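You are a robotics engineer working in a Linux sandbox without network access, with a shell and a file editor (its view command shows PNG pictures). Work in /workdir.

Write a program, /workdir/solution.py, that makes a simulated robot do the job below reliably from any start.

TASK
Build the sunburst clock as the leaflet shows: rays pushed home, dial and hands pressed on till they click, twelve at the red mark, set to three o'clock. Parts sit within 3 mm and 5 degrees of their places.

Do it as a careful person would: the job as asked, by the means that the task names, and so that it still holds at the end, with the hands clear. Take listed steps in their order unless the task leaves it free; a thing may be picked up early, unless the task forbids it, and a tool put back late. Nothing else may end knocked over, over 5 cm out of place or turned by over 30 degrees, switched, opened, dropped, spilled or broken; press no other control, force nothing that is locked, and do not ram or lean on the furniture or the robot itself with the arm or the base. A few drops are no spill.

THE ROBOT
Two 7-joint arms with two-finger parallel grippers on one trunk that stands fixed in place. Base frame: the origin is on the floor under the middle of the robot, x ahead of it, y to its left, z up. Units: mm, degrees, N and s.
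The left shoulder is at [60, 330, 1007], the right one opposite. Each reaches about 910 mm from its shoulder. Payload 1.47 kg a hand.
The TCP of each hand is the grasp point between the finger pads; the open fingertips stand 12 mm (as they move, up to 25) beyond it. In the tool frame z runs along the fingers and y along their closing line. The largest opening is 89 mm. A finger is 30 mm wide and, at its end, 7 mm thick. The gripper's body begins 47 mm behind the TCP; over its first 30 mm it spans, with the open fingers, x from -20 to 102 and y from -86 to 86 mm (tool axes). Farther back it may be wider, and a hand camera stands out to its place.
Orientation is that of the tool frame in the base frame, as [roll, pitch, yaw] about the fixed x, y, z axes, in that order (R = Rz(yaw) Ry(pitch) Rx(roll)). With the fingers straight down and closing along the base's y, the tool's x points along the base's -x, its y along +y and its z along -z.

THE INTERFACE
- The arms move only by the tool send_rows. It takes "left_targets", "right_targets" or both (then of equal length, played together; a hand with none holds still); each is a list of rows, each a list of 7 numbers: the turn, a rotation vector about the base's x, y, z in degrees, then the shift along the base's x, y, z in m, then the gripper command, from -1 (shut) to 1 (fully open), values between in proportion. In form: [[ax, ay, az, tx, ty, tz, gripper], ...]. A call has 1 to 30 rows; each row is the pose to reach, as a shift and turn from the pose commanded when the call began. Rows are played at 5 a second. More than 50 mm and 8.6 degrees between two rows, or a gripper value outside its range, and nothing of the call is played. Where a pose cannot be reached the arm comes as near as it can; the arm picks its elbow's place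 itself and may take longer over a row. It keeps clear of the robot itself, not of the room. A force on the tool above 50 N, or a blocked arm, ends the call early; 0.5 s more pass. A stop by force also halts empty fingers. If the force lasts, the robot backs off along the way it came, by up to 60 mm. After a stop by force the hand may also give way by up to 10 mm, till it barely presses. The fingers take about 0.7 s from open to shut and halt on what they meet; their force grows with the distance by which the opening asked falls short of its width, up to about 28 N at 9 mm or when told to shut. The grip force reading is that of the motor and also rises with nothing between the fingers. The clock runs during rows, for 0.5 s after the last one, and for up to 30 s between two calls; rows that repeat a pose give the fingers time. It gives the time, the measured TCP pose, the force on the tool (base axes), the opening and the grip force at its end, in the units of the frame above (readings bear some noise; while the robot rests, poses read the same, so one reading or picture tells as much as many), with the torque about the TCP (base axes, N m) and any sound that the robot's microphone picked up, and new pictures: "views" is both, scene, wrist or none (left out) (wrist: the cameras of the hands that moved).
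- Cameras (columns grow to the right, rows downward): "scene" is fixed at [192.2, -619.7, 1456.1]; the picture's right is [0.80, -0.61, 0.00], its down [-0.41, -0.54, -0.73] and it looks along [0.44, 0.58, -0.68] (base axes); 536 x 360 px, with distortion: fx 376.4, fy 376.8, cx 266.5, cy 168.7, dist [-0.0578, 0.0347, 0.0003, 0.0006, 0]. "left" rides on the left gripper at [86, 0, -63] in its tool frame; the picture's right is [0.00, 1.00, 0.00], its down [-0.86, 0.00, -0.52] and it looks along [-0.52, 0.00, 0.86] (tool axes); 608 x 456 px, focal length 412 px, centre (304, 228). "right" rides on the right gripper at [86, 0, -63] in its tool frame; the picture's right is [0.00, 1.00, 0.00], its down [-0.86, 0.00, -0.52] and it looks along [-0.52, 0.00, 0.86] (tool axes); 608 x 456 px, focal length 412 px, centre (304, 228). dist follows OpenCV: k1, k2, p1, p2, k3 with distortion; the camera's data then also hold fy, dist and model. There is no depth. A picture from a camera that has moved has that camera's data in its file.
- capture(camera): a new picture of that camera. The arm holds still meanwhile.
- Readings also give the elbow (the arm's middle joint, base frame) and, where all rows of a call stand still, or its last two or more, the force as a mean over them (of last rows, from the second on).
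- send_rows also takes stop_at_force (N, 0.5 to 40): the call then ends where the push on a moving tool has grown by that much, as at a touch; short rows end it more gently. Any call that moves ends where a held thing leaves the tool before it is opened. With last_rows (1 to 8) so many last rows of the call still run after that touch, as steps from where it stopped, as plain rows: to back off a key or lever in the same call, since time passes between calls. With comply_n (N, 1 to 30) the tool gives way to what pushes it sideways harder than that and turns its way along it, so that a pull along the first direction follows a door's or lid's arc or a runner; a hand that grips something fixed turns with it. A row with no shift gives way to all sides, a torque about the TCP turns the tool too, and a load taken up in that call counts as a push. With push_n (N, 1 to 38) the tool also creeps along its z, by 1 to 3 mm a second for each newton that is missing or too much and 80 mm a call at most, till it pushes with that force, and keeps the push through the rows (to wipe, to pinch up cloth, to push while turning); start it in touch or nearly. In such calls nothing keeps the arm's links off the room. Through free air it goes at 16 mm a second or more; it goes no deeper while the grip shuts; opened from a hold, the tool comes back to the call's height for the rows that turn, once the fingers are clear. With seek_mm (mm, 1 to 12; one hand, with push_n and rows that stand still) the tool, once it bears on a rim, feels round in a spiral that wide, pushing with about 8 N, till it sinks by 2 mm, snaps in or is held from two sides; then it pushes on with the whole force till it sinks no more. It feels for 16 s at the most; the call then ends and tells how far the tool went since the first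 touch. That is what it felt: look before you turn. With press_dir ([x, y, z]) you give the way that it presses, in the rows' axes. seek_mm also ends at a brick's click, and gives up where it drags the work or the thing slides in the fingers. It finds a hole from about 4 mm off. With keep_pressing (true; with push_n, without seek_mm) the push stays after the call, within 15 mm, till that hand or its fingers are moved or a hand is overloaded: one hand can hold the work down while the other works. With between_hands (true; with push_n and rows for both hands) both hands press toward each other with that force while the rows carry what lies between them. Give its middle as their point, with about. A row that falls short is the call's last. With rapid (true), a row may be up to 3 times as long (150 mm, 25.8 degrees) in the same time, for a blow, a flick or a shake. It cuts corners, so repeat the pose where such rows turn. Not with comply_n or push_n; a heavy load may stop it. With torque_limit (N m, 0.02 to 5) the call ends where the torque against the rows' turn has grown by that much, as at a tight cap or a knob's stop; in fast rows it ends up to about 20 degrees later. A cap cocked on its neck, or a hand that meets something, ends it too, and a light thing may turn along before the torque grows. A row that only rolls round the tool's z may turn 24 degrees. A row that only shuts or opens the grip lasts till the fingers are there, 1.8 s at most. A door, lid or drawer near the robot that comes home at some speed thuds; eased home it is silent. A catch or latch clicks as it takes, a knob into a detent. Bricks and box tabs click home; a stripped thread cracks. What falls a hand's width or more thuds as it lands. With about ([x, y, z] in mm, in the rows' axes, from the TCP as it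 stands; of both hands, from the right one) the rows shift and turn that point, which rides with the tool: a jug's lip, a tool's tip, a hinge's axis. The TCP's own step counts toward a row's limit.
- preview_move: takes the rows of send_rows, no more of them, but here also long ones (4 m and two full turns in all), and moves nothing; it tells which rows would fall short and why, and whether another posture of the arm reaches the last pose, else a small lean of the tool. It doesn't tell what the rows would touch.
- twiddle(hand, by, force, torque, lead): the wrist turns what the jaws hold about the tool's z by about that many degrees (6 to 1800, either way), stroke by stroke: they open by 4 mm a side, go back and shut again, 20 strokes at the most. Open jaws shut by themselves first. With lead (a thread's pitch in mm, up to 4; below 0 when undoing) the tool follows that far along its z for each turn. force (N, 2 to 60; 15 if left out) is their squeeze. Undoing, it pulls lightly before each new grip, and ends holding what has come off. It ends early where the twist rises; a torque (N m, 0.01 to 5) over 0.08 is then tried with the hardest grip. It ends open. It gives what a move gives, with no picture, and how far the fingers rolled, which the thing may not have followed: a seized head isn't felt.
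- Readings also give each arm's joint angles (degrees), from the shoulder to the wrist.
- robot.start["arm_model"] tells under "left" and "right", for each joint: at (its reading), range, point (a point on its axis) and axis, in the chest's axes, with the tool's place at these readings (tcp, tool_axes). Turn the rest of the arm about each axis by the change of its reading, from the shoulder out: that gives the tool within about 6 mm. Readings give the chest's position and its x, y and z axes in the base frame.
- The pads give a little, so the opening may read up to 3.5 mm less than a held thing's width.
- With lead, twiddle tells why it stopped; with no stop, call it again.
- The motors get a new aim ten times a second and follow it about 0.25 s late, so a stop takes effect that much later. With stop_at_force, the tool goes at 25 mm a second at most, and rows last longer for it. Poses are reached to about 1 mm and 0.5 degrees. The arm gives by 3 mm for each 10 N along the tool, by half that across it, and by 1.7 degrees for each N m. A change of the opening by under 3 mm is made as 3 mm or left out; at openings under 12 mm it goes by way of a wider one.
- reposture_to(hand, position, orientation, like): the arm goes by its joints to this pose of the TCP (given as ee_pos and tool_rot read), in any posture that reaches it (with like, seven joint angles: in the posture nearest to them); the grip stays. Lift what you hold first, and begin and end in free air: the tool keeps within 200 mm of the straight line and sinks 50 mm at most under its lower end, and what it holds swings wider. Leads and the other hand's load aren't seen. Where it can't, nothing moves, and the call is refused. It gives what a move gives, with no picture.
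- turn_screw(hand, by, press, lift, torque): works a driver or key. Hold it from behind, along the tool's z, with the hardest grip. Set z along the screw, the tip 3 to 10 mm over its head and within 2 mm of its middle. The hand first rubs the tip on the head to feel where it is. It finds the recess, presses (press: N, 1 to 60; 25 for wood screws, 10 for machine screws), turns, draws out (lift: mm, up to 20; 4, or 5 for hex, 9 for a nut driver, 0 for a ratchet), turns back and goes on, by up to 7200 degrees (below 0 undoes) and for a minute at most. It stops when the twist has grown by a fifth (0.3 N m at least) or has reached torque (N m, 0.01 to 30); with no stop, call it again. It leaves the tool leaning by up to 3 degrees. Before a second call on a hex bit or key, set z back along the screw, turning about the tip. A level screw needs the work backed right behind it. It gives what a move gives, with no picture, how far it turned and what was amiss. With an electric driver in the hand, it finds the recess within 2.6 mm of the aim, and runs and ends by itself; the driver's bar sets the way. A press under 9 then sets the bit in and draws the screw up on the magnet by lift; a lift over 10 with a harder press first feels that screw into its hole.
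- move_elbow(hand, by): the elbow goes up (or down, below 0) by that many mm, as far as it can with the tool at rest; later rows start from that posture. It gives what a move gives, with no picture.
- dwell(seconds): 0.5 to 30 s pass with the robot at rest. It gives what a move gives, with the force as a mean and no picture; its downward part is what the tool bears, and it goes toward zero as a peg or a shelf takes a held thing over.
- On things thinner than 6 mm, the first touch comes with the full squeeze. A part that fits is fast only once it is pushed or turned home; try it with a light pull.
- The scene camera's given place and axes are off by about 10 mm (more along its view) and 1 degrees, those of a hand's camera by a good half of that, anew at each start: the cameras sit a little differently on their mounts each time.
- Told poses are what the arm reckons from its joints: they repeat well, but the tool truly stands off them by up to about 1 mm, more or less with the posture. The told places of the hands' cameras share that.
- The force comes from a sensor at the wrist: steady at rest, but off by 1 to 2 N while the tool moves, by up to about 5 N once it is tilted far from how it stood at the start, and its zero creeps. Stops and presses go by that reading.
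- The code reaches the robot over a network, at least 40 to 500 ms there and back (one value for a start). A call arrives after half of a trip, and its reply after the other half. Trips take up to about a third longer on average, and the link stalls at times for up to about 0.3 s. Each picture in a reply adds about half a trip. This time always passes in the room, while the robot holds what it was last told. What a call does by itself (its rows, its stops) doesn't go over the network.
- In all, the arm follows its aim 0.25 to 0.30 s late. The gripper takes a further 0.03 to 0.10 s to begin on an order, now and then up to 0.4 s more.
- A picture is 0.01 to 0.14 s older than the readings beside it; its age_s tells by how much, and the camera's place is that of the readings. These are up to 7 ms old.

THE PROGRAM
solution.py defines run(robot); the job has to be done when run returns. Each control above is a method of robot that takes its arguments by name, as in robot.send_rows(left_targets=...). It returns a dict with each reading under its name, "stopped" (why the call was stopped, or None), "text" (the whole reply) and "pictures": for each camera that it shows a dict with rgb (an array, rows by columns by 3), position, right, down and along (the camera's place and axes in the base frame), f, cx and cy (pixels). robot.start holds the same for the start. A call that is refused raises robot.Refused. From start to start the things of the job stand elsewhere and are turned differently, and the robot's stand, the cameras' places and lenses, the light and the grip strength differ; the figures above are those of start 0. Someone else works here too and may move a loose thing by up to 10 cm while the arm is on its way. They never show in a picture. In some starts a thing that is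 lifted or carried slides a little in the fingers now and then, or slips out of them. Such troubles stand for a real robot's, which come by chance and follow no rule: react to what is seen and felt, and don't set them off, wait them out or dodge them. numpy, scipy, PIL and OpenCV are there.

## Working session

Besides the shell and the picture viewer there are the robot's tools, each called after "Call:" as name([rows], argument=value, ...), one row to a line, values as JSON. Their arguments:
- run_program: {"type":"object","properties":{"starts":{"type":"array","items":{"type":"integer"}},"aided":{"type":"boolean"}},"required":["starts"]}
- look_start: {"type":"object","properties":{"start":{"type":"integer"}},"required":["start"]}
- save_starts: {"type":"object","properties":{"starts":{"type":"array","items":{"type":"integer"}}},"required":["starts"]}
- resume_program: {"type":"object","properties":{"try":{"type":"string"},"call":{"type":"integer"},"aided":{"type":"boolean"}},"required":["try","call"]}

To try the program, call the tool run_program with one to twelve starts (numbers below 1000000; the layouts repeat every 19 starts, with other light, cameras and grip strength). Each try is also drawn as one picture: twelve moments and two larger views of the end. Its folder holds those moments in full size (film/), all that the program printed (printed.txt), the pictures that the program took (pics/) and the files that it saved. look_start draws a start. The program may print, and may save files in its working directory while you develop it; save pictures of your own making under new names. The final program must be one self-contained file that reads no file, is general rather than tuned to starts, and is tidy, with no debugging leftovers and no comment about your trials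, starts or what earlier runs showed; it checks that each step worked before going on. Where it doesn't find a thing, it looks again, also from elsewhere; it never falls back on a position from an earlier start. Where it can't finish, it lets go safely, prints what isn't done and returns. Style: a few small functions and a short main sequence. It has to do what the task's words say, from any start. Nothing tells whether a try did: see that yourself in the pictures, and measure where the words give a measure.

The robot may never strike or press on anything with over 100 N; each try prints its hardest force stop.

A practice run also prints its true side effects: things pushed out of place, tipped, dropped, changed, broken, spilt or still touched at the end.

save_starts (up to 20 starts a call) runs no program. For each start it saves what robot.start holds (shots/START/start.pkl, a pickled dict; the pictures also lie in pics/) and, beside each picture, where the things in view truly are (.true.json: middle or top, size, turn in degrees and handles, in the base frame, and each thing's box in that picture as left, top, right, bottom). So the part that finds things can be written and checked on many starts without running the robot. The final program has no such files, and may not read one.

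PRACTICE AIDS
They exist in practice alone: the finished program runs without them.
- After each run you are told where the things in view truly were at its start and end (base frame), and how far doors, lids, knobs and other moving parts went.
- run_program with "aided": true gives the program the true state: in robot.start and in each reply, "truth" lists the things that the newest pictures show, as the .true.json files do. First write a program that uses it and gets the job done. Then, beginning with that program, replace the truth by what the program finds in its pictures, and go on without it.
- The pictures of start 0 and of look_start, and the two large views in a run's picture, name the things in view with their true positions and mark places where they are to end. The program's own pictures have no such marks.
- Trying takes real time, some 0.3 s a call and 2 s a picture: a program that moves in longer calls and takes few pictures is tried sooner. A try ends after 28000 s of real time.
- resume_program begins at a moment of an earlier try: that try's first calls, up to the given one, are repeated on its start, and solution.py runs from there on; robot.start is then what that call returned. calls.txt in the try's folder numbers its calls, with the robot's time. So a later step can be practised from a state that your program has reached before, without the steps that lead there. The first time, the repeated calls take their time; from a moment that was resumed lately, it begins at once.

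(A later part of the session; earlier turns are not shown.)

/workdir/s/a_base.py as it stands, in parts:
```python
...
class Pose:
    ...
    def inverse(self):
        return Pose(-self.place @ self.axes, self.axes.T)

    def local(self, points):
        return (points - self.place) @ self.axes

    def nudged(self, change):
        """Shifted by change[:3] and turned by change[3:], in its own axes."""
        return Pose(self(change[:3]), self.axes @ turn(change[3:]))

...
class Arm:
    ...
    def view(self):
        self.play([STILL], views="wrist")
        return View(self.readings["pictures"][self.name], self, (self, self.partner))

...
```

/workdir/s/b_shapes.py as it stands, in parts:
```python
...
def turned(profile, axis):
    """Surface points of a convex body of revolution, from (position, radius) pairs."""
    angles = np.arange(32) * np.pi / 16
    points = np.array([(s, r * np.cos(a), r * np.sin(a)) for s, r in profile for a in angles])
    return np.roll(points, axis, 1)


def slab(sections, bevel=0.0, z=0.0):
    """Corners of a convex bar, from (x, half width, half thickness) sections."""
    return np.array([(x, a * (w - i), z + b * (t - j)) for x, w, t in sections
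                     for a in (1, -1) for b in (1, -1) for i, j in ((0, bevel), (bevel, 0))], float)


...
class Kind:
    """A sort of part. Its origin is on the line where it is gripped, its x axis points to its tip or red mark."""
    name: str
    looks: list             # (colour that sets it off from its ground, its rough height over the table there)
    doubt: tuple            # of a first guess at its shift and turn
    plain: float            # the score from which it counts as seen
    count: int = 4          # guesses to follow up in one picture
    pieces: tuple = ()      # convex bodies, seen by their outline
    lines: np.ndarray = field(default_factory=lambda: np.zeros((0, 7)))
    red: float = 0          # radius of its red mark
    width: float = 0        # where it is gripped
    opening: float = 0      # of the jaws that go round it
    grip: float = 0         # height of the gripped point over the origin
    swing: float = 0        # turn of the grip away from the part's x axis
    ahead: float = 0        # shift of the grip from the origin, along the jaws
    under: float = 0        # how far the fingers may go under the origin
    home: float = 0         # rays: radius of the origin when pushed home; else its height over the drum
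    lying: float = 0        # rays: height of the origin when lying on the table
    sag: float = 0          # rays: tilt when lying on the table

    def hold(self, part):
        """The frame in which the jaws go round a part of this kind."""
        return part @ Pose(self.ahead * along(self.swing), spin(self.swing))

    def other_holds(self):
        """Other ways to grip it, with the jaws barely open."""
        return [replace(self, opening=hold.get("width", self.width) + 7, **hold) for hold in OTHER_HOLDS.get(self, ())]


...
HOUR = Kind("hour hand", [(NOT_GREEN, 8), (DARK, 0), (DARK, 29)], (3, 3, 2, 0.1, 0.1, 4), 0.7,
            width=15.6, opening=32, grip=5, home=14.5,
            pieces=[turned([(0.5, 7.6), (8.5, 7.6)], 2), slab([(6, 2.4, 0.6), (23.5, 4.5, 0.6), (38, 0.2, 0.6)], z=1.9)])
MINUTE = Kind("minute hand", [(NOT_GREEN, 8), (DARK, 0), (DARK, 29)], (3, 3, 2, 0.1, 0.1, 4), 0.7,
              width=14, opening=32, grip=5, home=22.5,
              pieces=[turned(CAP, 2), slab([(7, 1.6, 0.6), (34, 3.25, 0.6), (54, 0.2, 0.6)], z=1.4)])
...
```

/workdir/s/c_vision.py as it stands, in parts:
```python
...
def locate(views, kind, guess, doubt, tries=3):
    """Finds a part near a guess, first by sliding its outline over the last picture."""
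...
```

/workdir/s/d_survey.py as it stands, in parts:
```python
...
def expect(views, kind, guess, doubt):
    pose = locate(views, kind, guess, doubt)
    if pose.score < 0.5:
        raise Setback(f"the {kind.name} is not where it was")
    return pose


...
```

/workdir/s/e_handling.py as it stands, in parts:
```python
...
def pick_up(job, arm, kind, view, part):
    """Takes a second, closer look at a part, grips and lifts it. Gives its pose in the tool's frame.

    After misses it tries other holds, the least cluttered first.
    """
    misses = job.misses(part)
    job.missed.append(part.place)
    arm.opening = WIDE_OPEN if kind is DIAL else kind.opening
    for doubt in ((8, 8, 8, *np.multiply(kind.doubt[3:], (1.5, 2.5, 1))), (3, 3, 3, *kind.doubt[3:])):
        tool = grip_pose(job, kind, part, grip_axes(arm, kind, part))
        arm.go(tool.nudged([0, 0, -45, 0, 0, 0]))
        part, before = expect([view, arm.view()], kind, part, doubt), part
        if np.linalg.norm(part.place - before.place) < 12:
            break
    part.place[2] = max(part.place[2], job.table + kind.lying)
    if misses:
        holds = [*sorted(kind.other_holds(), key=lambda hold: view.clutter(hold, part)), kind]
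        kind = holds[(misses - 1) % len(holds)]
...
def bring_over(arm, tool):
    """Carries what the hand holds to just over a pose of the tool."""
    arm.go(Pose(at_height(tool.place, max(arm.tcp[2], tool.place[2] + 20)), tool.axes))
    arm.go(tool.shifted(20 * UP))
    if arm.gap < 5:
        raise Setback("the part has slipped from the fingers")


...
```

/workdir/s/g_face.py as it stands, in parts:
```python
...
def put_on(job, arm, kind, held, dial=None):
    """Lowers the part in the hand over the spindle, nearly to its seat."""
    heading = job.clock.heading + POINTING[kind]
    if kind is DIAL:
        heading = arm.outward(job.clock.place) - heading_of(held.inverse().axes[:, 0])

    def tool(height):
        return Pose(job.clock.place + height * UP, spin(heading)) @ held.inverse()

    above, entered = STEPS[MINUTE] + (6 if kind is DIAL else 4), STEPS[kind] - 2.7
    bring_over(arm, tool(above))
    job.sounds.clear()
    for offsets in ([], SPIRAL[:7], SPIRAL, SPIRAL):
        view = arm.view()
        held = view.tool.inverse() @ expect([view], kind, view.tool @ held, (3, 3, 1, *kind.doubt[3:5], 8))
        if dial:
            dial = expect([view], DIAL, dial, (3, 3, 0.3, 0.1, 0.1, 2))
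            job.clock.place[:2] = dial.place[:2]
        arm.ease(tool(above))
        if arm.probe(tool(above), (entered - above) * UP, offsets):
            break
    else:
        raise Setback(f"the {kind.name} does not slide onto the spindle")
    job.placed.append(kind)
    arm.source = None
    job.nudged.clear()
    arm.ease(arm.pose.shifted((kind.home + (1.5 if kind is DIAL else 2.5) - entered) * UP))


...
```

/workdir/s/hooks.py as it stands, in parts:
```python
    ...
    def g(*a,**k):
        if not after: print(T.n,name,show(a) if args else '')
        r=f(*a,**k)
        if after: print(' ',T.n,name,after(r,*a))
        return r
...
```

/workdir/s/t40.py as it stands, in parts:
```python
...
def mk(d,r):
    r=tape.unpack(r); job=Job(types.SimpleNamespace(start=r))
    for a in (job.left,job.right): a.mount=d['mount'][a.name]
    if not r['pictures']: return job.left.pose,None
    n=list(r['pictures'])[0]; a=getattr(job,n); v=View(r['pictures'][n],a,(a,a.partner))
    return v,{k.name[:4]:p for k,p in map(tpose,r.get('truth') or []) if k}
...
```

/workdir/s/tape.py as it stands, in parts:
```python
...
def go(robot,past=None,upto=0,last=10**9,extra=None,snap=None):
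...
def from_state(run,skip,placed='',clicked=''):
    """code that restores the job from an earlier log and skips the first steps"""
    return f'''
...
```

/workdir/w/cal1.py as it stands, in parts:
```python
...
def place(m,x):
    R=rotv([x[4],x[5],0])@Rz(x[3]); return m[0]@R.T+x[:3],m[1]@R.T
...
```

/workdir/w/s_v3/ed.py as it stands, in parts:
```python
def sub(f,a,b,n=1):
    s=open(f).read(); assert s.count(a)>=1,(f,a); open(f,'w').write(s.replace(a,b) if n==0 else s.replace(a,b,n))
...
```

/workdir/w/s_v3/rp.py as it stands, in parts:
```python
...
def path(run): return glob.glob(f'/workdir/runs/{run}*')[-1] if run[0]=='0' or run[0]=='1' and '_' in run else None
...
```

```bash
cd /workdir; cat dev_wrapper.txt; cat s/dev.py s/tape.py s/hooks.py s/ed.py s/t40.py s/t49.py s/t50.py s/t51.py s/rp.py
```

```text
import sys
sys.path.insert(0,'/workdir/s')
import tape
def run(robot):
    tape.go(robot)
import pickle,glob,time,sys,types
src=''.join(open(f).read() for f in sorted(glob.glob('/workdir/s/[a-z]_*.py')))
exec(compile(src,'all.py','exec'))
np.set_printoptions(precision=1,suppress=True,linewidth=170)
def mk(d,mount=np.zeros(6)):
    v=View({'rgb':d['rgb'],'f':d['focal'],'cx':d['centre'][0]+.5,'cy':d['centre'][1]+.5},a:=types.SimpleNamespace(pose=Pose(d['tcp'],d['tool']),gap=d['gap'],mount=mount),[a]); v.truth=d['truth']; return v
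RUNS=sorted(glob.glob('/workdir/runs/01[78]*/views.pkl'))
def load(f): return pickle.load(open(f,'rb'))
def tpose(t):
    n=t['name']; c=np.array(t['centre']); y=t['yaw']
    if n=='clock drum': return DRUM,Pose(at_height(c,754),spin(y+90))
    if n=='clock dial': return DIAL,Pose(c-[0,0,3],spin(y+90))
    if n=='walnut ray': return WALNUT,Pose(c-8*along(y),spin(y))
    if n=='brass rod': return ROD,Pose(c+6*along(y),spin(y)@turn([0,-2.83*(c[2]<748),0]))
    if n=='short hour hand': return HOUR,Pose(c-15.7*along(y)-[0,0,4],spin(y))
    if n=='long minute hand': return MINUTE,Pose(c-24.5*along(y+90)-[0,0,5],spin(y+90))
    return None,None
def truths(v,kind): return [p for k,p in map(tpose,v.truth) if k is kind]
def draw(v,items,sc=2,crop=None,gamma=.7,mask=False):
    im=(v.rgb/255)**gamma*255
    if mask: im=im*(1-.0)+(1-v.clear[...,None])*[60,0,60]
    im=cv2.resize(im.clip(0,255)[:,:,::-1].astype(np.uint8),None,fx=sc,fy=sc,interpolation=cv2.INTER_CUBIC); U=[]
    for kind,pose in items:
        uv=(v.trace(v.outline(kind,pose),pose)[0]+.5)*sc-.5; U.append(uv)
        for q in uv: cv2.circle(im,tuple(int(round(a*16)) for a in q),12,(255,255,0),-1,cv2.LINE_AA,4)
    if crop:
        c=(np.vstack(U).min(0)+np.vstack(U).max(0))/2; im=cv2.getRectSubPix(im,crop,tuple(map(float,c)))
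    return im
def sheet(ims,cols,out='/workdir/w/a.png'):
    ims=list(ims)
    while len(ims)%cols: ims.append(np.zeros_like(ims[0]))
    cv2.imwrite(out,np.vstack([np.hstack(ims[i:i+cols]) for i in range(0,len(ims),cols)]))
"""dev only: record / replay wrapper with logging"""
import pickle,glob,time,sys,os,re,traceback,functools
import numpy as np, cv2
class Stop(BaseException): pass
def pack(r):
    r=dict(r); r['pictures']={k:{**p,'rgb':cv2.imencode('.png',np.asarray(p['rgb'],np.uint8),[cv2.IMWRITE_PNG_COMPRESSION,1])[1]} for k,p in (r.get('pictures') or {}).items()}; return r
def unpack(r):
    r=dict(r); r['pictures']={k:{**p,'rgb':cv2.imdecode(p['rgb'],1)} for k,p in r['pictures'].items()}; return r
def read(f):
    out=[]
    with open(f,'rb') as h:
        while 1:
            try: out.append(pickle.load(h))
            except Exception: return out
class Tape:
    def __init__(s,robot,past=None,upto=0,last=10**9):
        s.robot=robot; s.past=read(past)[:upto+1] if past else []; s.n=0; s.last=last; s.truth=None
        s.Refused=robot.Refused if robot else type('Refused',(Exception,),{})
        s.out=open('tape.pkl','wb') if robot else None
        s.start=unpack(s.past[0][2]) if s.past else robot.start
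        if s.out: pickle.dump(s.past[0] if s.past else ('start',{},pack(s.start)),s.out)
    def call(s,name,**k):
        s.n+=1
        if s.n>s.last: raise Stop()
        if s.n<len(s.past):
            e=s.past[s.n]; r=unpack(e[2])
            if e[0]!=name or set(e[1])!=set(k): print('TAPE MISMATCH',s.n,name,list(k),list(e[1])); raise Stop()
        elif not s.robot: raise Stop()
        else:
            try: r=getattr(s.robot,name)(**k)
            except s.Refused as x: print('   ',s.n,'REFUSED',name,x); s.n-=1; raise
            e=(name,k,pack(r))
        if s.out: pickle.dump(e,s.out); s.out.flush()
        if r.get('truth') and r.get('pictures'): s.truth=r['truth']
        ex=[e[:170] for e in r['text'].split('chest axes')[-1].split('\n')[1:] if e.strip() and not re.match(r'(picture|left camera|right camera|truth)',e)]
        if r['stopped'] or r.get('heard') or 'short' in r['text']: print('   ',s.n,'!',(r['stopped'] or '')[:75],r.get('heard') or '',[e for e in ex if not e.startswith(('stopped','heard'))] or '')
        s.reply=r
        return r
    def __getattr__(s,name): return functools.partial(s.call,name)
def program(tape,snap=None,extra=None):
    src=open(snap).read() if snap else ''.join(open(f).read() for f in sorted(glob.glob('/workdir/s/[a-z]_*.py')))
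    if tape.out: open('all.txt','w').write(src)
    G={'__name__':'prog'}; import types; m=types.ModuleType('prog'); sys.modules['prog']=m; G=m.__dict__
    exec(compile(src,'all.py','exec'),G); G['T']=tape
    exec(open('/workdir/s/hooks.py').read(),G)
    if extra: exec(extra,G)
    return G
def go(robot,past=None,upto=0,last=10**9,extra=None,snap=None):
    real=sys.stdout
    if robot: sys.stdout=open('log.txt','w',buffering=1)
    t=Tape(robot,past,upto,last); G=program(t,snap,extra); t0=time.process_time()
    try: G['run'](t)
    except Stop: print('stopped at',t.n)
    except Exception: print(traceback.format_exc())
    print('calls',t.n,'cpu',round(time.process_time()-t0))
    if robot:
        sys.stdout=real; print(*[l[:110] for l in open('log.txt').read().split('\n') if re.match('Trying|Not done|The clock|Trace|calls|\\w*Error',l)][-8:],sep='\n')
    return G

def from_state(run,skip,placed='',clicked=''):
    """code that restores the job from an earlier log and skips the first steps"""
    return f'''
import re,glob
_txt=open(glob.glob('/workdir/runs/{run}*/log.txt')[-1]).read(); _skip=[{skip}]; _persist=persist
def persist(job,step,rounds):
    if _skip[0]=={skip}:
        for m in re.findall(r'calibrate (\\w+) table (\\S+) mount (.*)',_txt): getattr(job,m[0]).mount=np.array(eval(m[2])); print('calibrate',m[0],'table',m[1],'mount',m[2])
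        job.table=np.mean([float(t) for t in re.findall(r'calibrate \\w+ table (\\S+)',_txt)])
        m=re.findall(r'choose_spot \\[(.*)\\] walnut ray:(\\S+) brass rod:(\\S+)',_txt)[-1]; print('choose_spot [%s] walnut ray:%s brass rod:%s'%m)
        job.spot=np.array(m[0].split(),float); job.lanes={{WALNUT:int(m[1]),ROD:int(m[2])}}
        d=[p for k,p in map(tpose,T.start.get('truth') or []) if k is DRUM]
        job.clock=Pose(at_height(job.spot,754),d[0].axes if d else np.eye(3)); job.placed=[{placed}]
    _skip[0]-=1
    return _skip[0]>=0 or _persist(job,step,rounds)
'''

def resume(robot,*cases,extra=None):
    """cases: (run, call, more calls); picks the one whose moment this is"""
    for run,n,more in cases:
        f=sorted(glob.glob(f'/workdir/runs/{run}*'))[-1]+'/tape.pkl'; r=read(f)[n][2]
        if np.allclose(r['left_ee_pos']+r['right_ee_pos'],robot.start['left_ee_pos']+robot.start['right_ee_pos'],atol=1.5): return go(robot,f,n,n+more,extra)
    print('no case fits')
np.set_printoptions(precision=1,suppress=True,linewidth=200)
SEEN=[]
def tpose(t):
    n=t['name']; c=np.array(t.get('centre',[0,0,0])); y=t.get('yaw',0)
    if n=='clock drum': return DRUM,Pose(at_height(c,754),spin(y+90))
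    if n=='clock dial': return DIAL,Pose(c-[0,0,3],spin(y+90))
    if n=='walnut ray': return WALNUT,Pose(c-8*along(y),spin(y))
    if n=='brass rod': return ROD,Pose(c+6*along(y),spin(y))
    if n=='short hour hand': return HOUR,Pose(c-15.7*along(y)-[0,0,4],spin(y))
    if n=='long minute hand': return MINUTE,Pose(c-24.5*along(y+90)-[0,0,5],spin(y+90))
    return None,None
def vs(kind,p):
    ts=[q for k,q in map(tpose,T.truth or []) if k is (WALNUT if kind is ON_EDGE else kind)]
    if not ts: return ''
    t=min(ts,key=lambda t:apart(t.place,p.place)); return f'err {t.local(p.place)} {wrap(p.heading-t.heading):.1f}'
def show(x):
    if isinstance(x,Pose): return f'<{x.place} h{x.heading:.1f} t{tilt_of(x.axes[:,2]*np.sign(x.axes[2,2]))[:2]} s{x.score:.2f}>'
    if isinstance(x,(Kind,Arm)): return x.name
    if isinstance(x,float): return f'{x:.1f}'
    if isinstance(x,dict): return ' '.join(f'{show(k)}:{show(v)}' for k,v in x.items())
    if isinstance(x,(tuple,list)): return ' '.join(show(v) for v in x)
    if isinstance(x,(View,Job)) or callable(x) or isinstance(x,np.ndarray) and x.size>9: return ''
    return str(x)
def log(name,after=None,args=True):
    f=globals().get(name)
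    if not f: return
    def g(*a,**k):
        if not after: print(T.n,name,show(a) if args else '')
        r=f(*a,**k)
        if after: print(' ',T.n,name,after(r,*a))
        return r
    globals()[name]=g
_loc=locate
def locate(views,kind,guess,doubt,tries=3):
    p=_loc(views,kind,guess,doubt,tries)
    if tries>1 or sys._getframe(1).f_code.co_name=='inspect':
        if not T.out: SEEN.append((T.n,views,kind,p,guess))
        if tries>1: print('   ',T.n,'see',kind.name,show(p),'moved',guess.local(p.place),vs(kind,p))
    return p
import sys
for n in ('fit_ray','nudge_ray','turn_clock','fetch_ray','hold_both','start_tenon','push_home','fit_dial','fit_hand','press','put_on','set_right','press_top','slide_free','tip_over'): log(n)
log('way_to_rest',lambda r,*a:str(r))
log('way_out',lambda r,*a:str(r))
log('draw_aside',lambda r,j,a,rod,ax,sh:f'{sh} tcp {a.tcp} f {a.read("wrist_force")}')
log('calibrate',lambda r,j,a:f'{a.name} table {r:.1f} mount {np.round(a.mount,2).tolist()}')
log('choose_spot',lambda r,j,*a:f'{j.spot} {show(j.lanes)}')
def tout(kind):
    tp=[tpose(t) for t in T.truth or []]; D=[p for k,p in tp if k is DRUM]
    return '' if not D else ' | true '+' '.join(f'{s}:{o:.1f}' for s,o in sorted((int(round((heading_of(p.place-D[0].place)-D[0].heading)/30)*30%360),apart(p.place,D[0].place)-kind.home) for k,p in tp if k is kind and apart(p.place,D[0].place)<122))
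log('inspect',lambda r,j,v,k:show(r)+tout(k))
log('find',lambda r,j,a,k,*b:f'{k.name} {show(r)} {vs(k,r[1])}')
log('close_on',lambda r,a,k,*t:f'{a.name} {k.name} gap {a.gap} off {a.tcp-min(t,key=lambda t:np.linalg.norm(t.axes-a.pose.axes)).place} tilt {tilt_of(-a.pose.axes[:,2])[:2]} j {a.read("joint angles").round().astype(int)}')
_st=Arm.reposture
def st(s):
    n,j,p=T.n,s.read('joint angles'),s.tcp; _st(s)
    if T.n>n: print('   ',T.n,'reposture',s.name,p,j.round().astype(int),'>',s.read('joint angles').round().astype(int),s.tcp-p)
Arm.reposture=st
_sf=Arm.steady_force
def sf(s):
    f=_sf(s); print('   ',T.n,'force',f,'tcp',s.tcp,'| other',s.partner.read('wrist_force'),s.partner.tcp); return f
Arm.steady_force=sf
_play=Arm.play
def play(s,steps,**o):
    r=_play(s,steps,**o)
    if s.partner.name+'_targets' in o or 'push_n' in o: print('   ',T.n,'push',s.read('wrist_force'),s.tcp,'| other',s.partner.read('wrist_force'),s.partner.tcp)
    return r
Arm.play=play
_pl2=Arm.play
def play2(s,steps,**o):
    r=_pl2(s,steps,**o)
    if sys._getframe(1).f_code.co_name in('press','nudge_ray'): print('   ',T.n,'pr',s.read('wrist_force'),s.tcp,s.gap)
    return r
Arm.play=play2
def sub(f,a,b,n=1):
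    s=open(f).read(); assert s.count(a)>=1,(f,a); open(f,'w').write(s.replace(a,b) if n==0 else s.replace(a,b,n))
def between(f,a,b,new):
    s=open(f).read(); i=s.index(a); j=s.index(b,i) if b else len(s); open(f,'w').write(s[:i]+new+s[j:])
from rp import *
import pickle,types
T=types.SimpleNamespace(out=1,n=0,truth=None)
src=''.join(open(f).read() for f in sorted(glob.glob('/workdir/s/[a-z]_*.py'))); exec(src)
h=open('hooks.py').read(); exec(h[h.index('def tpose'):h.index('def vs')]); np.set_printoptions(precision=1,suppress=True,linewidth=200)
D=pickle.load(open('/workdir/w/hands.pkl','rb'))
def mk(d,r):
    r=tape.unpack(r); job=Job(types.SimpleNamespace(start=r))
    for a in (job.left,job.right): a.mount=d['mount'][a.name]
    if not r['pictures']: return job.left.pose,None
    n=list(r['pictures'])[0]; a=getattr(job,n); v=View(r['pictures'][n],a,(a,a.partner))
    return v,{k.name[:4]:p for k,p in map(tpose,r.get('truth') or []) if k}
def pipeline(d,kind):
    (v1,t1),(v2,t2),(g,_),(v3,t3),(v4,t4)=[mk(d,r) for r in d['r']]; key=kind.name[:4]
    p1=min(detect(v1,kind,d['table']),key=lambda p:apart(p.place,t1[key].place),default=None)
    if p1 is None: return None
    p2=locate([v1,v2],kind,p1,(8,8,8,*np.multiply(kind.doubt[3:],(1.5,2.5,1))))
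    held=g.inverse()@p2; held.place[1]=0
    p3=locate([v3],kind,v3.tool@held,(3,3,1,*kind.doubt[3:5],8)); held=v3.tool.inverse()@p3
    p4=locate([v4],kind,v4.tool@held,(3,3,1,*kind.doubt[3:5],8))
    return np.array([[*t[key].local(p.place),tilt_of(t[key].axes.T@p.axes[:,2])[1],p.score] for p,t in ((p1,t1),(p2,t2),(p3,t3),(p4,t4))])
def test(kind,name,worst=3):
    E=[(d['run'],pipeline(d,kind)) for d in D if d['kind']==name]
    print(name,len(E),'lost',[r for r,e in E if e is None]); E=[x for x in E if x[1] is not None]; A=np.array([e for _,e in E])
    for i in range(4): print('  mean',A[:,i].mean(0).round(2).tolist(),'sd',A[:,i].std(0).round(2).tolist(),'min score %.2f'%A[:,i,4].min())
    for r,e in sorted(E,key=lambda x:-np.linalg.norm(x[1][3,:3]))[:worst]: print('  ',r,*e)
if __name__=='__main__':
    test(HOUR,'hour'); test(MINUTE,'minute')
from t40 import *
import sys
name=sys.argv[1]; key=name[:4]; kind=HOUR if name=='hour' else MINUTE
doubts=[(3,3,1,.1,.1,8),(3,3,.1,.1,.1,8),(3,3,.03,.1,.1,8)]
R={i:[] for i in range(len(doubts))}; R2=[]; R1=[]; RS=[]
for d in D:
    if d['kind']!=name: continue
    (v1,t1),(v2,t2),(g,_),(v3,t3),(v4,t4)=[mk(d,r) for r in d['r']]
    p1=min(detect(v1,kind,d['table']),key=lambda p:apart(p.place,t1[key].place)); R1.append([*t1[key].local(p1.place),p1.score])
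    p2=locate([v1,v2],kind,p1,(8,8,8,.15,.25,4)); R2.append([*t2[key].local(p2.place),p2.score])
    for i,doubt in enumerate(doubts):
        held=g.inverse()@p2; held.place[1]=0; h0=held.place
        p3=locate([v3],kind,v3.tool@held,doubt); held=v3.tool.inverse()@p3
        p4=locate([v4],kind,v4.tool@held,doubt); R[i].append([*(v4.tool.local(p4.place)-h0),*t4[key].local(p4.place)[:2],min(p3.score,p4.score)])
    if d['seat']:
        v,t=mk(d,d['seat']); 
        if key in t:
            q=locate([v],kind,Pose(at_height(t['cloc'].place if 0 else t['dial'].place,d['table']+24+kind.home),t[key].axes),(6,6,.3,.2,.2,3)); RS.append([*t[key].local(q.place)[:2],wrap(q.heading-t[key].heading),q.score])
for lab,A in [('first',R1),('second',R2),('seat',RS)]+[(doubts[i],R[i]) for i in R]:
    A=np.array(A); print(name,lab,'mean',A.mean(0).round(2).tolist(),'sd',A.std(0)[:-1].round(2).tolist(),'max',abs(A).max(0)[:-1],'minscore %.2f'%A[:,-1].min(),flush=True)
from t40 import *
import sys
name='minute'; key='minu'
def mkk(cap,blade,zb,lines=None):
    k=replace(MINUTE,pieces=[turned(cap,2),slab(blade,z=zb)])
    if lines is not None: k.lines=lines
    return k
half=lambda r,z:np.c_[ring(r,z,24)[[*range(-4,5)],:6],[ANY_COLOUR]*9]
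B=[(7,1.6,.6),(34,3.25,.6),(54.5,.2,.6)]
K={'cone':mkk([(9,6.8),(10.5,.3)],B,1.4),'cone8.5':mkk([(8.5,6.7),(10.5,.3)],B,1.9),
   'cone+half':mkk([(8.7,6.8),(10.5,.3)],B,1.7,half(6.9,5.5)),'full+2':mkk([(.3,7),(5.5,7),(8.7,6.8),(10.5,.3)],B,1.7,np.vstack([half(6.9,5.5),half(6.8,8.7)]))}
for lab in sys.argv[1:]:
  kind=K[lab]; R=[]; R2=[]; R1=[]; N=[]
  for d in D:
    if d['kind']!=name: continue
    (v1,t1),(v2,t2),(g,_),(v3,t3),(v4,t4)=[mk(d,r) for r in d['r']]; N.append(d['run'][-3:])
    p1=locate([v1],kind,t1[key].nudged([1,1,0,0,0,1]),kind.doubt,1); R1.append([*t1[key].local(p1.place),p1.score])
    p2=locate([v1,v2],kind,p1,(8,8,8,.15,.25,4)); R2.append([*t2[key].local(p2.place),p2.score])
    doubt=(3,3,.1,.1,.1,8); held=g.inverse()@p2; held.place[1]=0; h0=held.place
    p3=locate([v3],kind,v3.tool@held,doubt); held=v3.tool.inverse()@p3
    p4=locate([v4],kind,v4.tool@held,doubt); R.append([*(v4.tool.local(p4.place)-h0),*t4[key].local(p4.place)[:2],min(p3.score,p4.score)])
  for l,A in [('first',R1),('second',R2),('held',R)]:
    A=np.array(A); print(lab,l,'mean',A.mean(0).round(2).tolist(),'sd',A.std(0)[:-1].round(2).tolist(),'max',abs(A).max(0)[:-1],N[np.argmax(abs(A[:,0]))],'minscore %.2f'%A[:,-1].min(),flush=True)
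import sys; sys.argv=sys.argv[:1]
from t50 import *
kind=K['cone']; ims=[]
for run in ('162','160'):
    d=[d for d in D if d['run'][-3:]==run and d['kind']==name][0]
    (v1,t1),(v2,t2)=[mk(d,r) for r in d['r'][:2]]
    p1=locate([v1],kind,t1[key].nudged([1,1,0,0,0,1]),kind.doubt,1); p2=locate([v1,v2],kind,p1,(8,8,8,.15,.25,4)); p3=refine([v1,v2],kind,p1,(8,8,8,.15,.25,4),np.zeros(6))
    for p in (p1,p2,p3): print(t1[key].local(p.place),v1.agreement(kind,p),v2.agreement(kind,p))
    ims+=[draw(v1,[(kind,p2)],sc=6,gamma=.5,crop=(280,800)),draw(v2,[(kind,p1)],sc=4,gamma=.4,crop=(280,800)),draw(v2,[(kind,p2)],sc=4,gamma=.4,crop=(280,800))]
sheet(ims,6)
"""replay a run offline: from rp import *; G=replay('019',last)"""
import tape,glob,io,contextlib,sys,numpy as np,cv2
def path(run): return glob.glob(f'/workdir/runs/{run}*')[-1] if run[0]=='0' or run[0]=='1' and '_' in run else None
def replay(run,last=10**9,old=True,quiet=True,extra=None):
    d=sorted(glob.glob(f'/workdir/runs/{run}*'))[-1]
    with contextlib.redirect_stdout(io.StringIO() if quiet else sys.stdout):
        return tape.go(None,d+'/tape.pkl',10**9,last,extra,d+'/all.txt' if old else None)
class Run:
    """random access to a run's views with the present code"""
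    def __init__(s,run):
        import re,types
        s.d=sorted(glob.glob(f'/workdir/runs/{run}*'))[-1]; s.t=tape.read(s.d+'/tape.pkl')
        s.T=types.SimpleNamespace(out=None,n=0,truth=None); s.G=tape.program(s.T)
        txt=open(s.d+('/log.txt' if glob.glob(s.d+'/log.txt') else '/printed.txt')).read()
        s.mount={m[0]:np.array(eval(m[2])) for m in re.findall(r'calibrate (\w+) table (\S+) mount (.*)',txt)}
    def job(s,n):
        import types
        r=tape.unpack(s.t[n][2]); job=s.G['Job'](types.SimpleNamespace(start=r)); s.T.truth=r.get('truth'); s.T.n=n
        for a in (job.left,job.right): a.mount=s.mount.get(a.name,np.zeros(6))
        return job,r
    def view(s,n):
        job,r=s.job(n); h=list(r['pictures'])[0]; a=getattr(job,h); return s.G['View'](r['pictures'][h],a,(a,a.partner))
    def pics(s,a=0,b=10**9): return [i for i,e in enumerate(s.t) if e[2]['pictures'] and a<=i<=b and i]
def draw(v,items=(),sc=1,crop=None,gamma=.7):
    im=(v.rgb/255)**gamma*255
    im=cv2.resize(im.clip(0,255)[:,:,::-1].astype(np.uint8),None,fx=sc,fy=sc,interpolation=cv2.INTER_CUBIC); U=[]
    for kind,pose in items:
        uv=(v.trace(v.outline(kind,pose),pose)[0]+.5)*sc-.5; U.append(uv)
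        for q in uv: cv2.circle(im,tuple(int(round(a*16)) for a in q),12,(255,255,0),-1,cv2.LINE_AA,4)
    if crop:
        c=(np.vstack(U).min(0)+np.vstack(U).max(0))/2; im=cv2.getRectSubPix(im,crop,tuple(map(float,c)))
    return im
def sheet(ims,cols,out='/workdir/w/a.png'):
    ims=list(ims)
    while len(ims)%cols: ims.append(np.zeros_like(ims[0]))
    cv2.imwrite(out,np.vstack([np.hstack(ims[i:i+cols]) for i in range(0,len(ims),cols)]))
if __name__=='__main__':
    R=Run(sys.argv[1]); ns=[int(a) for a in sys.argv[2:]]
    if len(ns)==2 and ns[1]<0: ns=R.pics(ns[0],-ns[1])
    ims=[]
    for n in ns:
        im=draw(R.view(n),sc=1 if len(ns)<=3 else .75); cv2.putText(im,str(n),(5,22),0,.7,(0,0,255),2); ims.append(im)
    sheet(ims,min(len(ims),4))
```

```bash
cd /workdir/s; cat > t52.py <<'E'
from t40 import *
import sys
def mkk(cap,blade,zb): return replace(MINUTE,pieces=[turned(cap,2),slab(blade,z=zb)])
B=[(7,1.6,.6),(34,3.25,.6),(54.5,.2,.6)]
K={'cone':mkk([(9,6.8),(10.5,.3)],B,1.4),'z4':mkk([(5.5,7),(8.5,7),(10.5,.3)],[(7,1.8,.6),(33,3,.6),(54.5,.2,.6)],4),'cur':MINUTE,'hour':HOUR,
 'z2.5':mkk([(5.5,7),(8.5,7),(10.5,.3)],[(7,1.8,.6),(33,3,.6),(54.5,.2,.6)],2.5)}
for lab in sys.argv[1:]:
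  kind=K[lab]; name='hour' if lab=='hour' else 'minute'; key=name[:4]; R=[]; R2=[]; R2b=[]; R1=[]; N=[]
  for d in D:
    if d['kind']!=name: continue
    (v1,t1),(v2,t2),(g,_),(v3,t3),(v4,t4)=[mk(d,r) for r in d['r']]; N.append(d['run'][-3:])
    p1=locate([v1],kind,t1[key].nudged([1,1,0,0,0,1]),kind.doubt,1); R1.append([*t1[key].local(p1.place),p1.score])
    p2=locate([v1,v2],kind,p1,(8,8,.03,.15,.25,4)); R2.append([*t2[key].local(p2.place),p2.score])
    p2b=locate([v2],kind,p1,(8,8,.03,.15,.25,4)); R2b.append([*t2[key].local(p2b.place),p2b.score])
    doubt=(3,3,.03,.1,.1,8); held=g.inverse()@p2b; held.place[1]=0; h0=held.place
    p3=locate([v3],kind,v3.tool@held,doubt); held=v3.tool.inverse()@p3
    p4=locate([v4],kind,v4.tool@held,doubt); R.append([*t4[key].local(p4.place),min(p3.score,p4.score)])
  for l,A in [('first',R1),('both',R2),('close',R2b),('held',R)]:
    A=np.array(A); print(lab,l,'mean',A.mean(0).round(2).tolist(),'sd',A.std(0)[:-1].round(2).tolist(),'max',abs(A).max(0)[:-1],N[np.argmax(abs(A[:,0]))],'minscore %.2f'%A[:,-1].min(),flush=True)
E
(OMP_NUM_THREADS=1 timeout 550 python t52.py cone z4 hour > ../w/o1.txt 2>&1 &  OMP_NUM_THREADS=1 timeout 550 python t52.py cur z2.5 > ../w/o2.txt 2>&1; wait); cat ../w/o1.txt ../w/o2.txt
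```

```text
cone first mean [-0.16, -0.2, -0.53, 0.92] sd [0.39, 0.51, 0.09] max [1.1 1.4 0.7] 162 minscore 0.90
cone both mean [-0.64, -0.21, -0.53, 0.75] sd [0.44, 0.47, 0.09] max [1.4 1.5 0.7] 166 minscore 0.61
cone close mean [-0.7, -0.22, -0.53, 0.75] sd [0.45, 0.48, 0.09] max [1.6 1.5 0.7] 166 minscore 0.60
cone held mean [-0.63, -0.02, -1.78, 0.74] sd [0.69, 0.5, 0.73] max [2.  1.3 3.6] 132 minscore 0.64
z4 first mean [0.13, -0.21, -0.35, 0.9] sd [0.56, 0.5, 0.08] max [1.8 1.4 0.6] 162 minscore 0.77
z4 both mean [-0.65, -0.2, -0.35, 0.74] sd [0.6, 0.45, 0.08] max [2.  1.4 0.6] 136 minscore 0.60
z4 close mean [-0.75, -0.2, -0.35, 0.74] sd [0.43, 0.45, 0.08] max [1.6 1.4 0.6] 166 minscore 0.59
z4 held mean [-0.8, -0.05, -1.62, 0.7] sd [0.75, 0.59, 0.74] max [2.2 1.5 3.6] 132 minscore 0.63
hour first mean [0.02, -0.08, -0.17, 0.95] sd [0.47, 0.5, 0.22] max [1.1 1.3 0.5] 130 minscore 0.94
hour both mean [0.06, -0.12, -0.17, 0.75] sd [0.44, 0.45, 0.22] max [0.9 1.2 0.5] 138 minscore 0.59
hour close mean [0.24, -0.21, -0.17, 0.77] sd [0.45, 0.4, 0.22] max [1.5 1.3 0.5] 102 minscore 0.65
hour held mean [0.35, -0.01, -0.69, 0.89] sd [0.57, 0.49, 0.6] max [1.4 1.2 2. ] 162 minscore 0.83
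cur first mean [-0.21, -0.19, -0.5, 0.93] sd [0.43, 0.5, 0.1] max [1.3 1.4 0.7] 162 minscore 0.90
cur both mean [-0.71, -0.2, -0.5, 0.76] sd [0.41, 0.46, 0.1] max [1.4 1.5 0.7] 166 minscore 0.61
cur close mean [-0.74, -0.2, -0.5, 0.76] sd [0.43, 0.46, 0.1] max [1.5 1.5 0.7] 166 minscore 0.59
cur held mean [-0.75, -0.01, -1.76, 0.77] sd [0.75, 0.5, 0.73] max [2.2 1.3 3.6] 132 minscore 0.66
z2.5 first mean [0.32, -0.22, -0.3, 0.9] sd [0.68, 0.49, 0.08] max [2.1 1.4 0.5] 162 minscore 0.76
z2.5 both mean [-0.72, -0.2, -0.3, 0.74] sd [0.4, 0.46, 0.08] max [1.5 1.5 0.5] 166 minscore 0.58
z2.5 close mean [-0.75, -0.2, -0.3, 0.74] sd [0.42, 0.45, 0.08] max [1.6 1.4 0.5] 166 minscore 0.58
z2.5 held mean [-0.6, -0.03, -1.56, 0.71] sd [0.81, 0.51, 0.75] max [2.1 1.2 3.5] 132 minscore 0.63
```

```bash
cd /workdir/s; python - <<'E'
from ed import *
sub('b_shapes.py','''    sag: float = 0          # rays: tilt when lying on the table
''','''    sag: float = 0          # rays: tilt when lying on the table
    depth: float = 8        # how far its height may be off once it has been seen from above
''')
sub('b_shapes.py','''            width=15.6, opening=32, grip=5, home=14.5,
            pieces=[turned([(0.5, 7.6), (8.5, 7.6)], 2), slab([(6, 2.4, 0.6), (23.5, 4.5, 0.6), (38, 0.2, 0.6)], z=1.9)])''','''            width=15.6, opening=32, grip=5, home=14.5, depth=0.05,
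            pieces=[turned([(0.5, 7.6), (8.5, 7.6)], 2),
                    slab([(6, 2.4, 0.6), (23.5, 4.5, 0.6), (38, 0.2, 0.6)], z=1.9)])''')
sub('b_shapes.py','width=14, opening=32, grip=5, home=22.5,','width=14, opening=32, grip=5, home=22.5, depth=0.05,')
sub('e_handling.py','''    for doubt in ((8, 8, 8, *np.multiply(kind.doubt[3:], (1.5, 2.5, 1))), (3, 3, 3, *kind.doubt[3:])):
''','''    for doubt in ((8, 8, kind.depth, *np.multiply(kind.doubt[3:], (1.5, 2.5, 1))),
                  (3, 3, min(kind.depth, 3), *kind.doubt[3:])):
''')
sub('g_face.py','''        held = view.tool.inverse() @ expect([view], kind, view.tool @ held, (3, 3, 1, *kind.doubt[3:5], 8))
''','''        held = view.tool.inverse() @ expect([view], kind, view.tool @ held, doubt)
''')
sub('g_face.py','''    bring_over(arm, tool(above))
    job.sounds.clear()''','''    doubt = (3, 3, min(kind.depth, 1), *kind.doubt[3:5], 8)
    bring_over(arm, tool(above))
    job.sounds.clear()''')
E
awk 'length>120{print FILENAME": "FNR}' [a-z]_*.py; cd ..; grep -n "fit_dial\|fit_hand\|Trying\|put_on\|set_right" runs/041_start161/log.txt | head -30; echo; grep -n "fit_dial\|fit_hand\|Trying\|put_on\|set_right" runs/041_start164/log.txt | tail -30;  echo; grep -n "fit_dial\|fit_hand\|Trying\|put_on\|set_right" runs/041_start162/log.txt | tail -22
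```

```text
25:Trying again: the clock did not turn freely
175:Trying again: stopped in row 2 (left hand): the held thing left the tool; the commanded pose is now the measured one
528:882 fit_dial 
534:893 put_on  right dial <[-15.6   0.   25.9] h-147.0 t[ -0.3 -51. ] s0.00>
539:906 fit_dial 
542:908 set_right  right dial <[657.1 -60.9 757.3] h-178.1 t[ 0. -0.] s0.92>
544:Trying again: the right hand did not get where it was sent
545:912 fit_dial 
548:914 set_right  right dial <[657.1 -60.7 757.3] h-178.1 t[ 0. -0.] s0.91>
550:Trying again: the right hand did not get where it was sent
551:918 fit_dial 
554:920 set_right  right dial <[657.1 -60.9 757.3] h-178.1 t[ 0. -0.] s0.91>
556:Trying again: the right hand did not get where it was sent
557:924 fit_dial 
560:926 set_right  right dial <[657.5 -60.9 757.3] h-178.2 t[ 0. -0.] s0.91>
562:Trying again: the right hand did not get where it was sent
563:930 fit_dial 
566:932 set_right  right dial <[657.4 -60.5 757.3] h-178.0 t[ 0. -0.] s0.91>
568:Trying again: the right hand did not get where it was sent
569:936 fit_dial 
572:938 set_right  right dial <[657.2 -60.7 757.4] h-178.1 t[ 0. -0.] s0.91>
574:Trying again: the right hand did not get where it was sent
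575:942 fit_dial 
578:944 set_right  right dial <[657.4 -60.6 757.4] h-178.1 t[ 0. -0.] s0.92>
580:Trying again: the right hand did not get where it was sent
581:948 fit_dial 
584:950 set_right  right dial <[657.1 -60.8 757.3] h-178.1 t[ 0. -0.] s0.91>
586:Trying again: the right hand did not get where it was sent
587:954 fit_dial 
590:956 set_right  right dial <[657.2 -60.8 757.3] h-178.1 t[ 0. -0.] s0.91>

528:877 put_on  right dial <[-12.5   0.   28. ] h69.3 t[ -0.1 -26.9] s0.00>
533:890 fit_dial 
536:892 set_right  right dial <[619.7 -31.3 758. ] h-39.3 t[0. 0.] s0.90>
548:906 fit_dial 
551:908 set_right  right dial <[619.2 -31.1 758. ] h-47.2 t[-0.  0.] s0.91>
552:909 fit_hand  hour hand
558:920 put_on  left hour hand <[-0.5  0.  26.3] h-0.0 t[-0. -0.] s0.00> <[620.  -31.8 758. ] h-47.3 t[-0. -0.] s0.93>
572:938 fit_hand  hour hand
577:943 set_right  right hour hand <[619.6 -31.3 768.6] h-136.7 t[-0.  0.] s0.87>
578:944 fit_hand  minute hand
584:959 put_on  left minute hand <[ 0.1  0.  26.5] h-0.2 t[0.1 0.1] s0.00> <[620.3 -31.6 758. ] h-47.2 t[-0. -0.] s0.92>
586:Trying again: stopped in row 7 (left hand): the held thing left the tool; the commanded pose is now the measured one
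588:965 fit_hand  minute hand
594:Trying again: the fingers met something on the way to the minute hand
595:977 fit_hand  minute hand
601:Trying again: the fingers met something on the way to the minute hand
602:991 fit_hand  minute hand
608:Trying again: the fingers met something on the way to the minute hand
609:1003 fit_hand  minute hand
615:Trying again: the fingers met something on the way to the minute hand
616:1015 fit_hand  minute hand
622:Trying again: the fingers met something on the way to the minute hand
623:1027 fit_hand  minute hand
629:Trying again: the fingers met something on the way to the minute hand
630:1039 fit_hand  minute hand
636:Trying again: the fingers met something on the way to the minute hand
637:1051 fit_hand  minute hand
644:Trying again: the fingers met something on the way to the minute hand
645:1066 fit_hand  minute hand
651:Trying again: the fingers met something on the way to the minute hand

576:939 fit_hand  hour hand
581:944 set_right  right hour hand <[619.6  -5.9 768. ] h-135.3 t[-0.  0.] s0.89>
582:945 fit_hand  minute hand
588:958 put_on  left minute hand <[-0.6  0.  29.3] h0.2 t[-0.2  0. ] s0.00> <[619.7  -5.3 757.4] h-45.4 t[ 0. -0.] s0.90>
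610:993 fit_hand  minute hand
615:998 set_right  right minute hand <[619.2  -5.3 776. ] h-27.9 t[ 0. -0.] s0.67>
617:1004 fit_hand  minute hand
622:1008 set_right  right minute hand <[619.4  -4.9 776. ] h-42.6 t[-0. -0.] s0.66>
632:1021 fit_hand  minute hand
637:Trying again: the minute hand is not where it was
638:1028 fit_hand  minute hand
643:Trying again: the minute hand is not where it was
644:1035 fit_hand  minute hand
649:Trying again: the minute hand is not where it was
650:1042 fit_hand  minute hand
655:Trying again: the minute hand is not where it was
656:1049 fit_hand  minute hand
661:Trying again: the minute hand is not where it was
662:1056 fit_hand  minute hand
667:Trying again: the minute hand is not where it was
668:1063 fit_hand  minute hand
673:Trying again: the minute hand is not where it was
```

```bash
cd /workdir; cat > w/res.sh <<'E'
#!/bin/bash
# res.sh run skip placed [more-code]
cat > /workdir/solution.py <<F
import sys
sys.path.insert(0,'/workdir/s')
import tape
def run(robot):
    tape.go(robot, extra=tape.from_state('$1',$2,'$3')+'''
$4
''')
F
E
chmod +x w/res.sh; w/res.sh 041_start161 3 ''; cat solution.py; sed -n 880,884p runs/041_start161/calls.txt | cut -c1-150; grep -n "find minute" runs/041_start164/log.txt | head -3;  grep -n "find minute" runs/041_start162/log.txt | head -3
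```

```text
import sys
sys.path.insert(0,'/workdir/s')
import tape
def run(robot):
    tape.go(robot, extra=tape.from_state('041_start161',3,'')+'''

''')
880 2013.8 s send_rows
881 2015.0 s send_rows
882 2020.3 s send_rows
883 2023.8 s send_rows
884 2025.0 s send_rows
581:  954 find minute hand  <[727.  346.3 737.5] h-1.0 t[0.1 0.3] s0.87> err [ 0.5 -0.1 -0.5] 0.0
591:  971 find minute hand  <[639.5 204.7 737.5] h-8.5 t[0.1 0.2] s0.88> err [-0.3  0.3 -0.5] -0.5
598:  985 find minute hand  <[639.4 204.5 737.5] h-8.7 t[0.2 0.2] s0.88> err [-0.3  0.1 -0.5] -0.7
585:  953 find minute hand  <[719.  411.5 736.9] h2.5 t[-0.4  0.3] s0.87> err [-1.5 -1.6 -1.1] 0.5
```

Call:
resume_program(try="041_start161", call=882, aided=true)

```text
start 161: the program ran to its end; ended at 2567 s after 245 calls; force stops 0; side effects: none; picture: runs/042_start161/film.png
truly, at the start (base frame, mm): clock drum middle [726.0, -106.0, 756.0], turned -71.0 degrees; walnut ray middle [610.0, 181.0, 752.0], turned -94.0 degrees; brass rod middle [583.0, -466.0, 750.0], turned -96.0 degrees; walnut ray middle [656.0, 177.0, 752.0], turned -94.0 degrees; brass rod middle [618.0, -470.0, 750.0], turned -96.0 degrees; walnut ray middle [702.0, 174.0, 752.0], turned -94.0 degrees; brass rod middle [686.0, -391.0, 737.0], turned 164.0 degrees; walnut ray middle [748.0, 170.0, 752.0], turned -94.0 degrees; brass rod middle [687.0, -477.0, 750.0], turned -96.0 degrees; walnut ray middle [794.0, 167.0, 752.0], turned -94.0 degrees; brass rod middle [722.0, -481.0, 750.0], turned -96.0 degrees; walnut ray middle [839.0, 163.0, 752.0], turned -94.0 degrees; brass rod middle [757.0, -485.0, 750.0], turned -96.0 degrees; clock dial middle [890.0, -547.0, 751.0], turned 70.0 degrees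; short hour hand middle [678.0, 280.0, 742.0], turned -4.0 degrees; long minute hand middle [797.0, 271.0, 743.0], turned -94.0 degrees
truly, at the end (base frame, mm): clock drum middle [656.0, -64.0, 756.0], turned -93.0 degrees; walnut ray middle [713.0, 25.0, 739.0], turned 57.0 degrees; brass rod middle [572.0, -108.0, 740.0], turned -152.0 degrees; walnut ray middle [762.0, -69.0, 739.0], turned -3.0 degrees; brass rod middle [576.0, -14.0, 740.0], turned 147.0 degrees; walnut ray middle [704.0, -159.0, 740.0], turned -64.0 degrees; brass rod middle [736.0, -115.0, 740.0], turned -32.0 degrees; walnut ray middle [597.0, -153.0, 738.0], turned -124.0 degrees; brass rod middle [660.0, 30.0, 740.0], turned 87.0 degrees; walnut ray middle [550.0, -58.0, 739.0], turned 176.0 degrees; brass rod middle [739.0, -22.0, 740.0], turned 27.0 degrees; walnut ray middle [607.0, 30.0, 740.0], turned 117.0 degrees; brass rod middle [653.0, -158.0, 740.0], turned -90.0 degrees; clock dial middle [656.0, -64.0, 761.0], turned -93.0 degrees; short hour hand middle [655.0, -80.0, 773.0], turned -93.0 degrees; long minute hand middle [680.0, -66.0, 782.0], turned -93.0 degrees
The clock is built.
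calls 245 cpu 36
```

```bash
cd /workdir; ls runs | tail -3; grep -n "reposture\|Trying\|see minute" runs/042_start161/log.txt | cut -c1-170 | head -20
w/res.sh 041_start164 5 'DIAL,HOUR' "
_fh=fit_hand
def fit_hand(job,kind):
    job.first_seen.setdefault(MINUTE,Pose([727,346.3,737.5],spin(-1)))
    return _fh(job,kind)
"; cat solution.py
```

```text
041_start165
041_start166
042_start161
16:    28 reposture right [ 616.9  -62.1 1025.2] [ 98  33 -81 106  30  40  10] > [ 42   9 -14 107 -20  38  42] [ 0.  -0.1  0.8]
70:    105 see minute hand <[771.4 273.4 737. ] h-4.3 t[ 0. -0.] s0.84> moved [-0.7 -0.1 -0. ] err [-1.2  0.6 -1. ] -0.3
73:    111 see minute hand <[658.2 -60.4 806.1] h-2.2 t[ 0.1 -0.1] s0.74> moved [0.3 0.1 0. ] err [-1.4  0.7 -0.9] -0.2
75:    113 see minute hand <[658.5 -60.6 785.7] h-1.2 t[-0.3 -0.2] s0.69> moved [0. 0. 0.] err [-1.1  1.  -1.3] -0.2
94:    142 see minute hand <[658.4 -60.1 775.9] h-1.4 t[-0. -0.] s0.82> moved [0. 0. 0.] err [-1.1  0.5 -1.1] -0.4
175:    240 see minute hand <[654.9 -63.7 775.9] h-3.3 t[-0. -0.] s0.83> moved [0. 0. 0.] err [-0.6  1.  -1.1] -0.3
import sys
sys.path.insert(0,'/workdir/s')
import tape
def run(robot):
    tape.go(robot, extra=tape.from_state('041_start164',5,'DIAL,HOUR')+'''

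_fh=fit_hand
def fit_hand(job,kind):
    job.first_seen.setdefault(MINUTE,Pose([727,346.3,737.5],spin(-1)))
    return _fh(job,kind)

''')
```

Call:
resume_program(try="041_start164", call=965, aided=true)

```text
start 164: the program ran to its end; ended at 2107 s after 80 calls; force stops 0; side effects: none; picture: runs/043_start164/film.png
truly, at the start (base frame, mm): clock drum middle [688.0, -102.0, 756.0], turned -126.0 degrees; walnut ray middle [571.0, 244.0, 752.0], turned -91.0 degrees; brass rod middle [535.0, -363.0, 750.0], turned -90.0 degrees; walnut ray middle [617.0, 244.0, 752.0], turned -91.0 degrees; brass rod middle [570.0, -364.0, 750.0], turned -90.0 degrees; walnut ray middle [663.0, 243.0, 752.0], turned -91.0 degrees; brass rod middle [605.0, -364.0, 750.0], turned -90.0 degrees; walnut ray middle [709.0, 242.0, 752.0], turned -91.0 degrees; brass rod middle [640.0, -364.0, 750.0], turned -90.0 degrees; walnut ray middle [755.0, 242.0, 752.0], turned -91.0 degrees; brass rod middle [675.0, -364.0, 750.0], turned -90.0 degrees; walnut ray middle [801.0, 241.0, 752.0], turned -91.0 degrees; brass rod middle [710.0, -364.0, 750.0], turned -90.0 degrees; clock dial middle [839.0, -393.0, 753.0], turned -142.0 degrees; short hour hand middle [632.0, 347.0, 742.0], turned -1.0 degrees; long minute hand middle [751.0, 346.0, 743.0], turned -91.0 degrees
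truly, at the end (base frame, mm): clock drum middle [620.0, -31.0, 756.0], turned -137.0 degrees; walnut ray middle [652.0, 70.0, 740.0], turned 72.0 degrees; brass rod middle [711.0, -58.0, 740.0], turned -16.0 degrees; walnut ray middle [723.0, -6.0, 738.0], turned 13.0 degrees; brass rod middle [552.0, -97.0, 740.0], turned -135.0 degrees; walnut ray middle [694.0, -107.0, 739.0], turned -45.0 degrees; brass rod middle [599.0, 61.0, 740.0], turned 102.0 degrees; walnut ray middle [589.0, -133.0, 740.0], turned -107.0 degrees; brass rod middle [688.0, 34.0, 740.0], turned 43.0 degrees; walnut ray middle [516.0, -55.0, 738.0], turned -168.0 degrees; brass rod middle [530.0, -4.0, 740.0], turned 163.0 degrees; walnut ray middle [547.0, 46.0, 738.0], turned 133.0 degrees; brass rod middle [643.0, -123.0, 740.0], turned -75.0 degrees; clock dial middle [620.0, -31.0, 761.0], turned -137.0 degrees; short hour hand middle [609.0, -42.0, 773.0], turned -137.0 degrees; long minute hand middle [637.0, -49.0, 782.0], turned -137.0 degrees
Trying again: the fingers met something on the way to the minute hand
The clock is built.
calls 80 cpu 23
```

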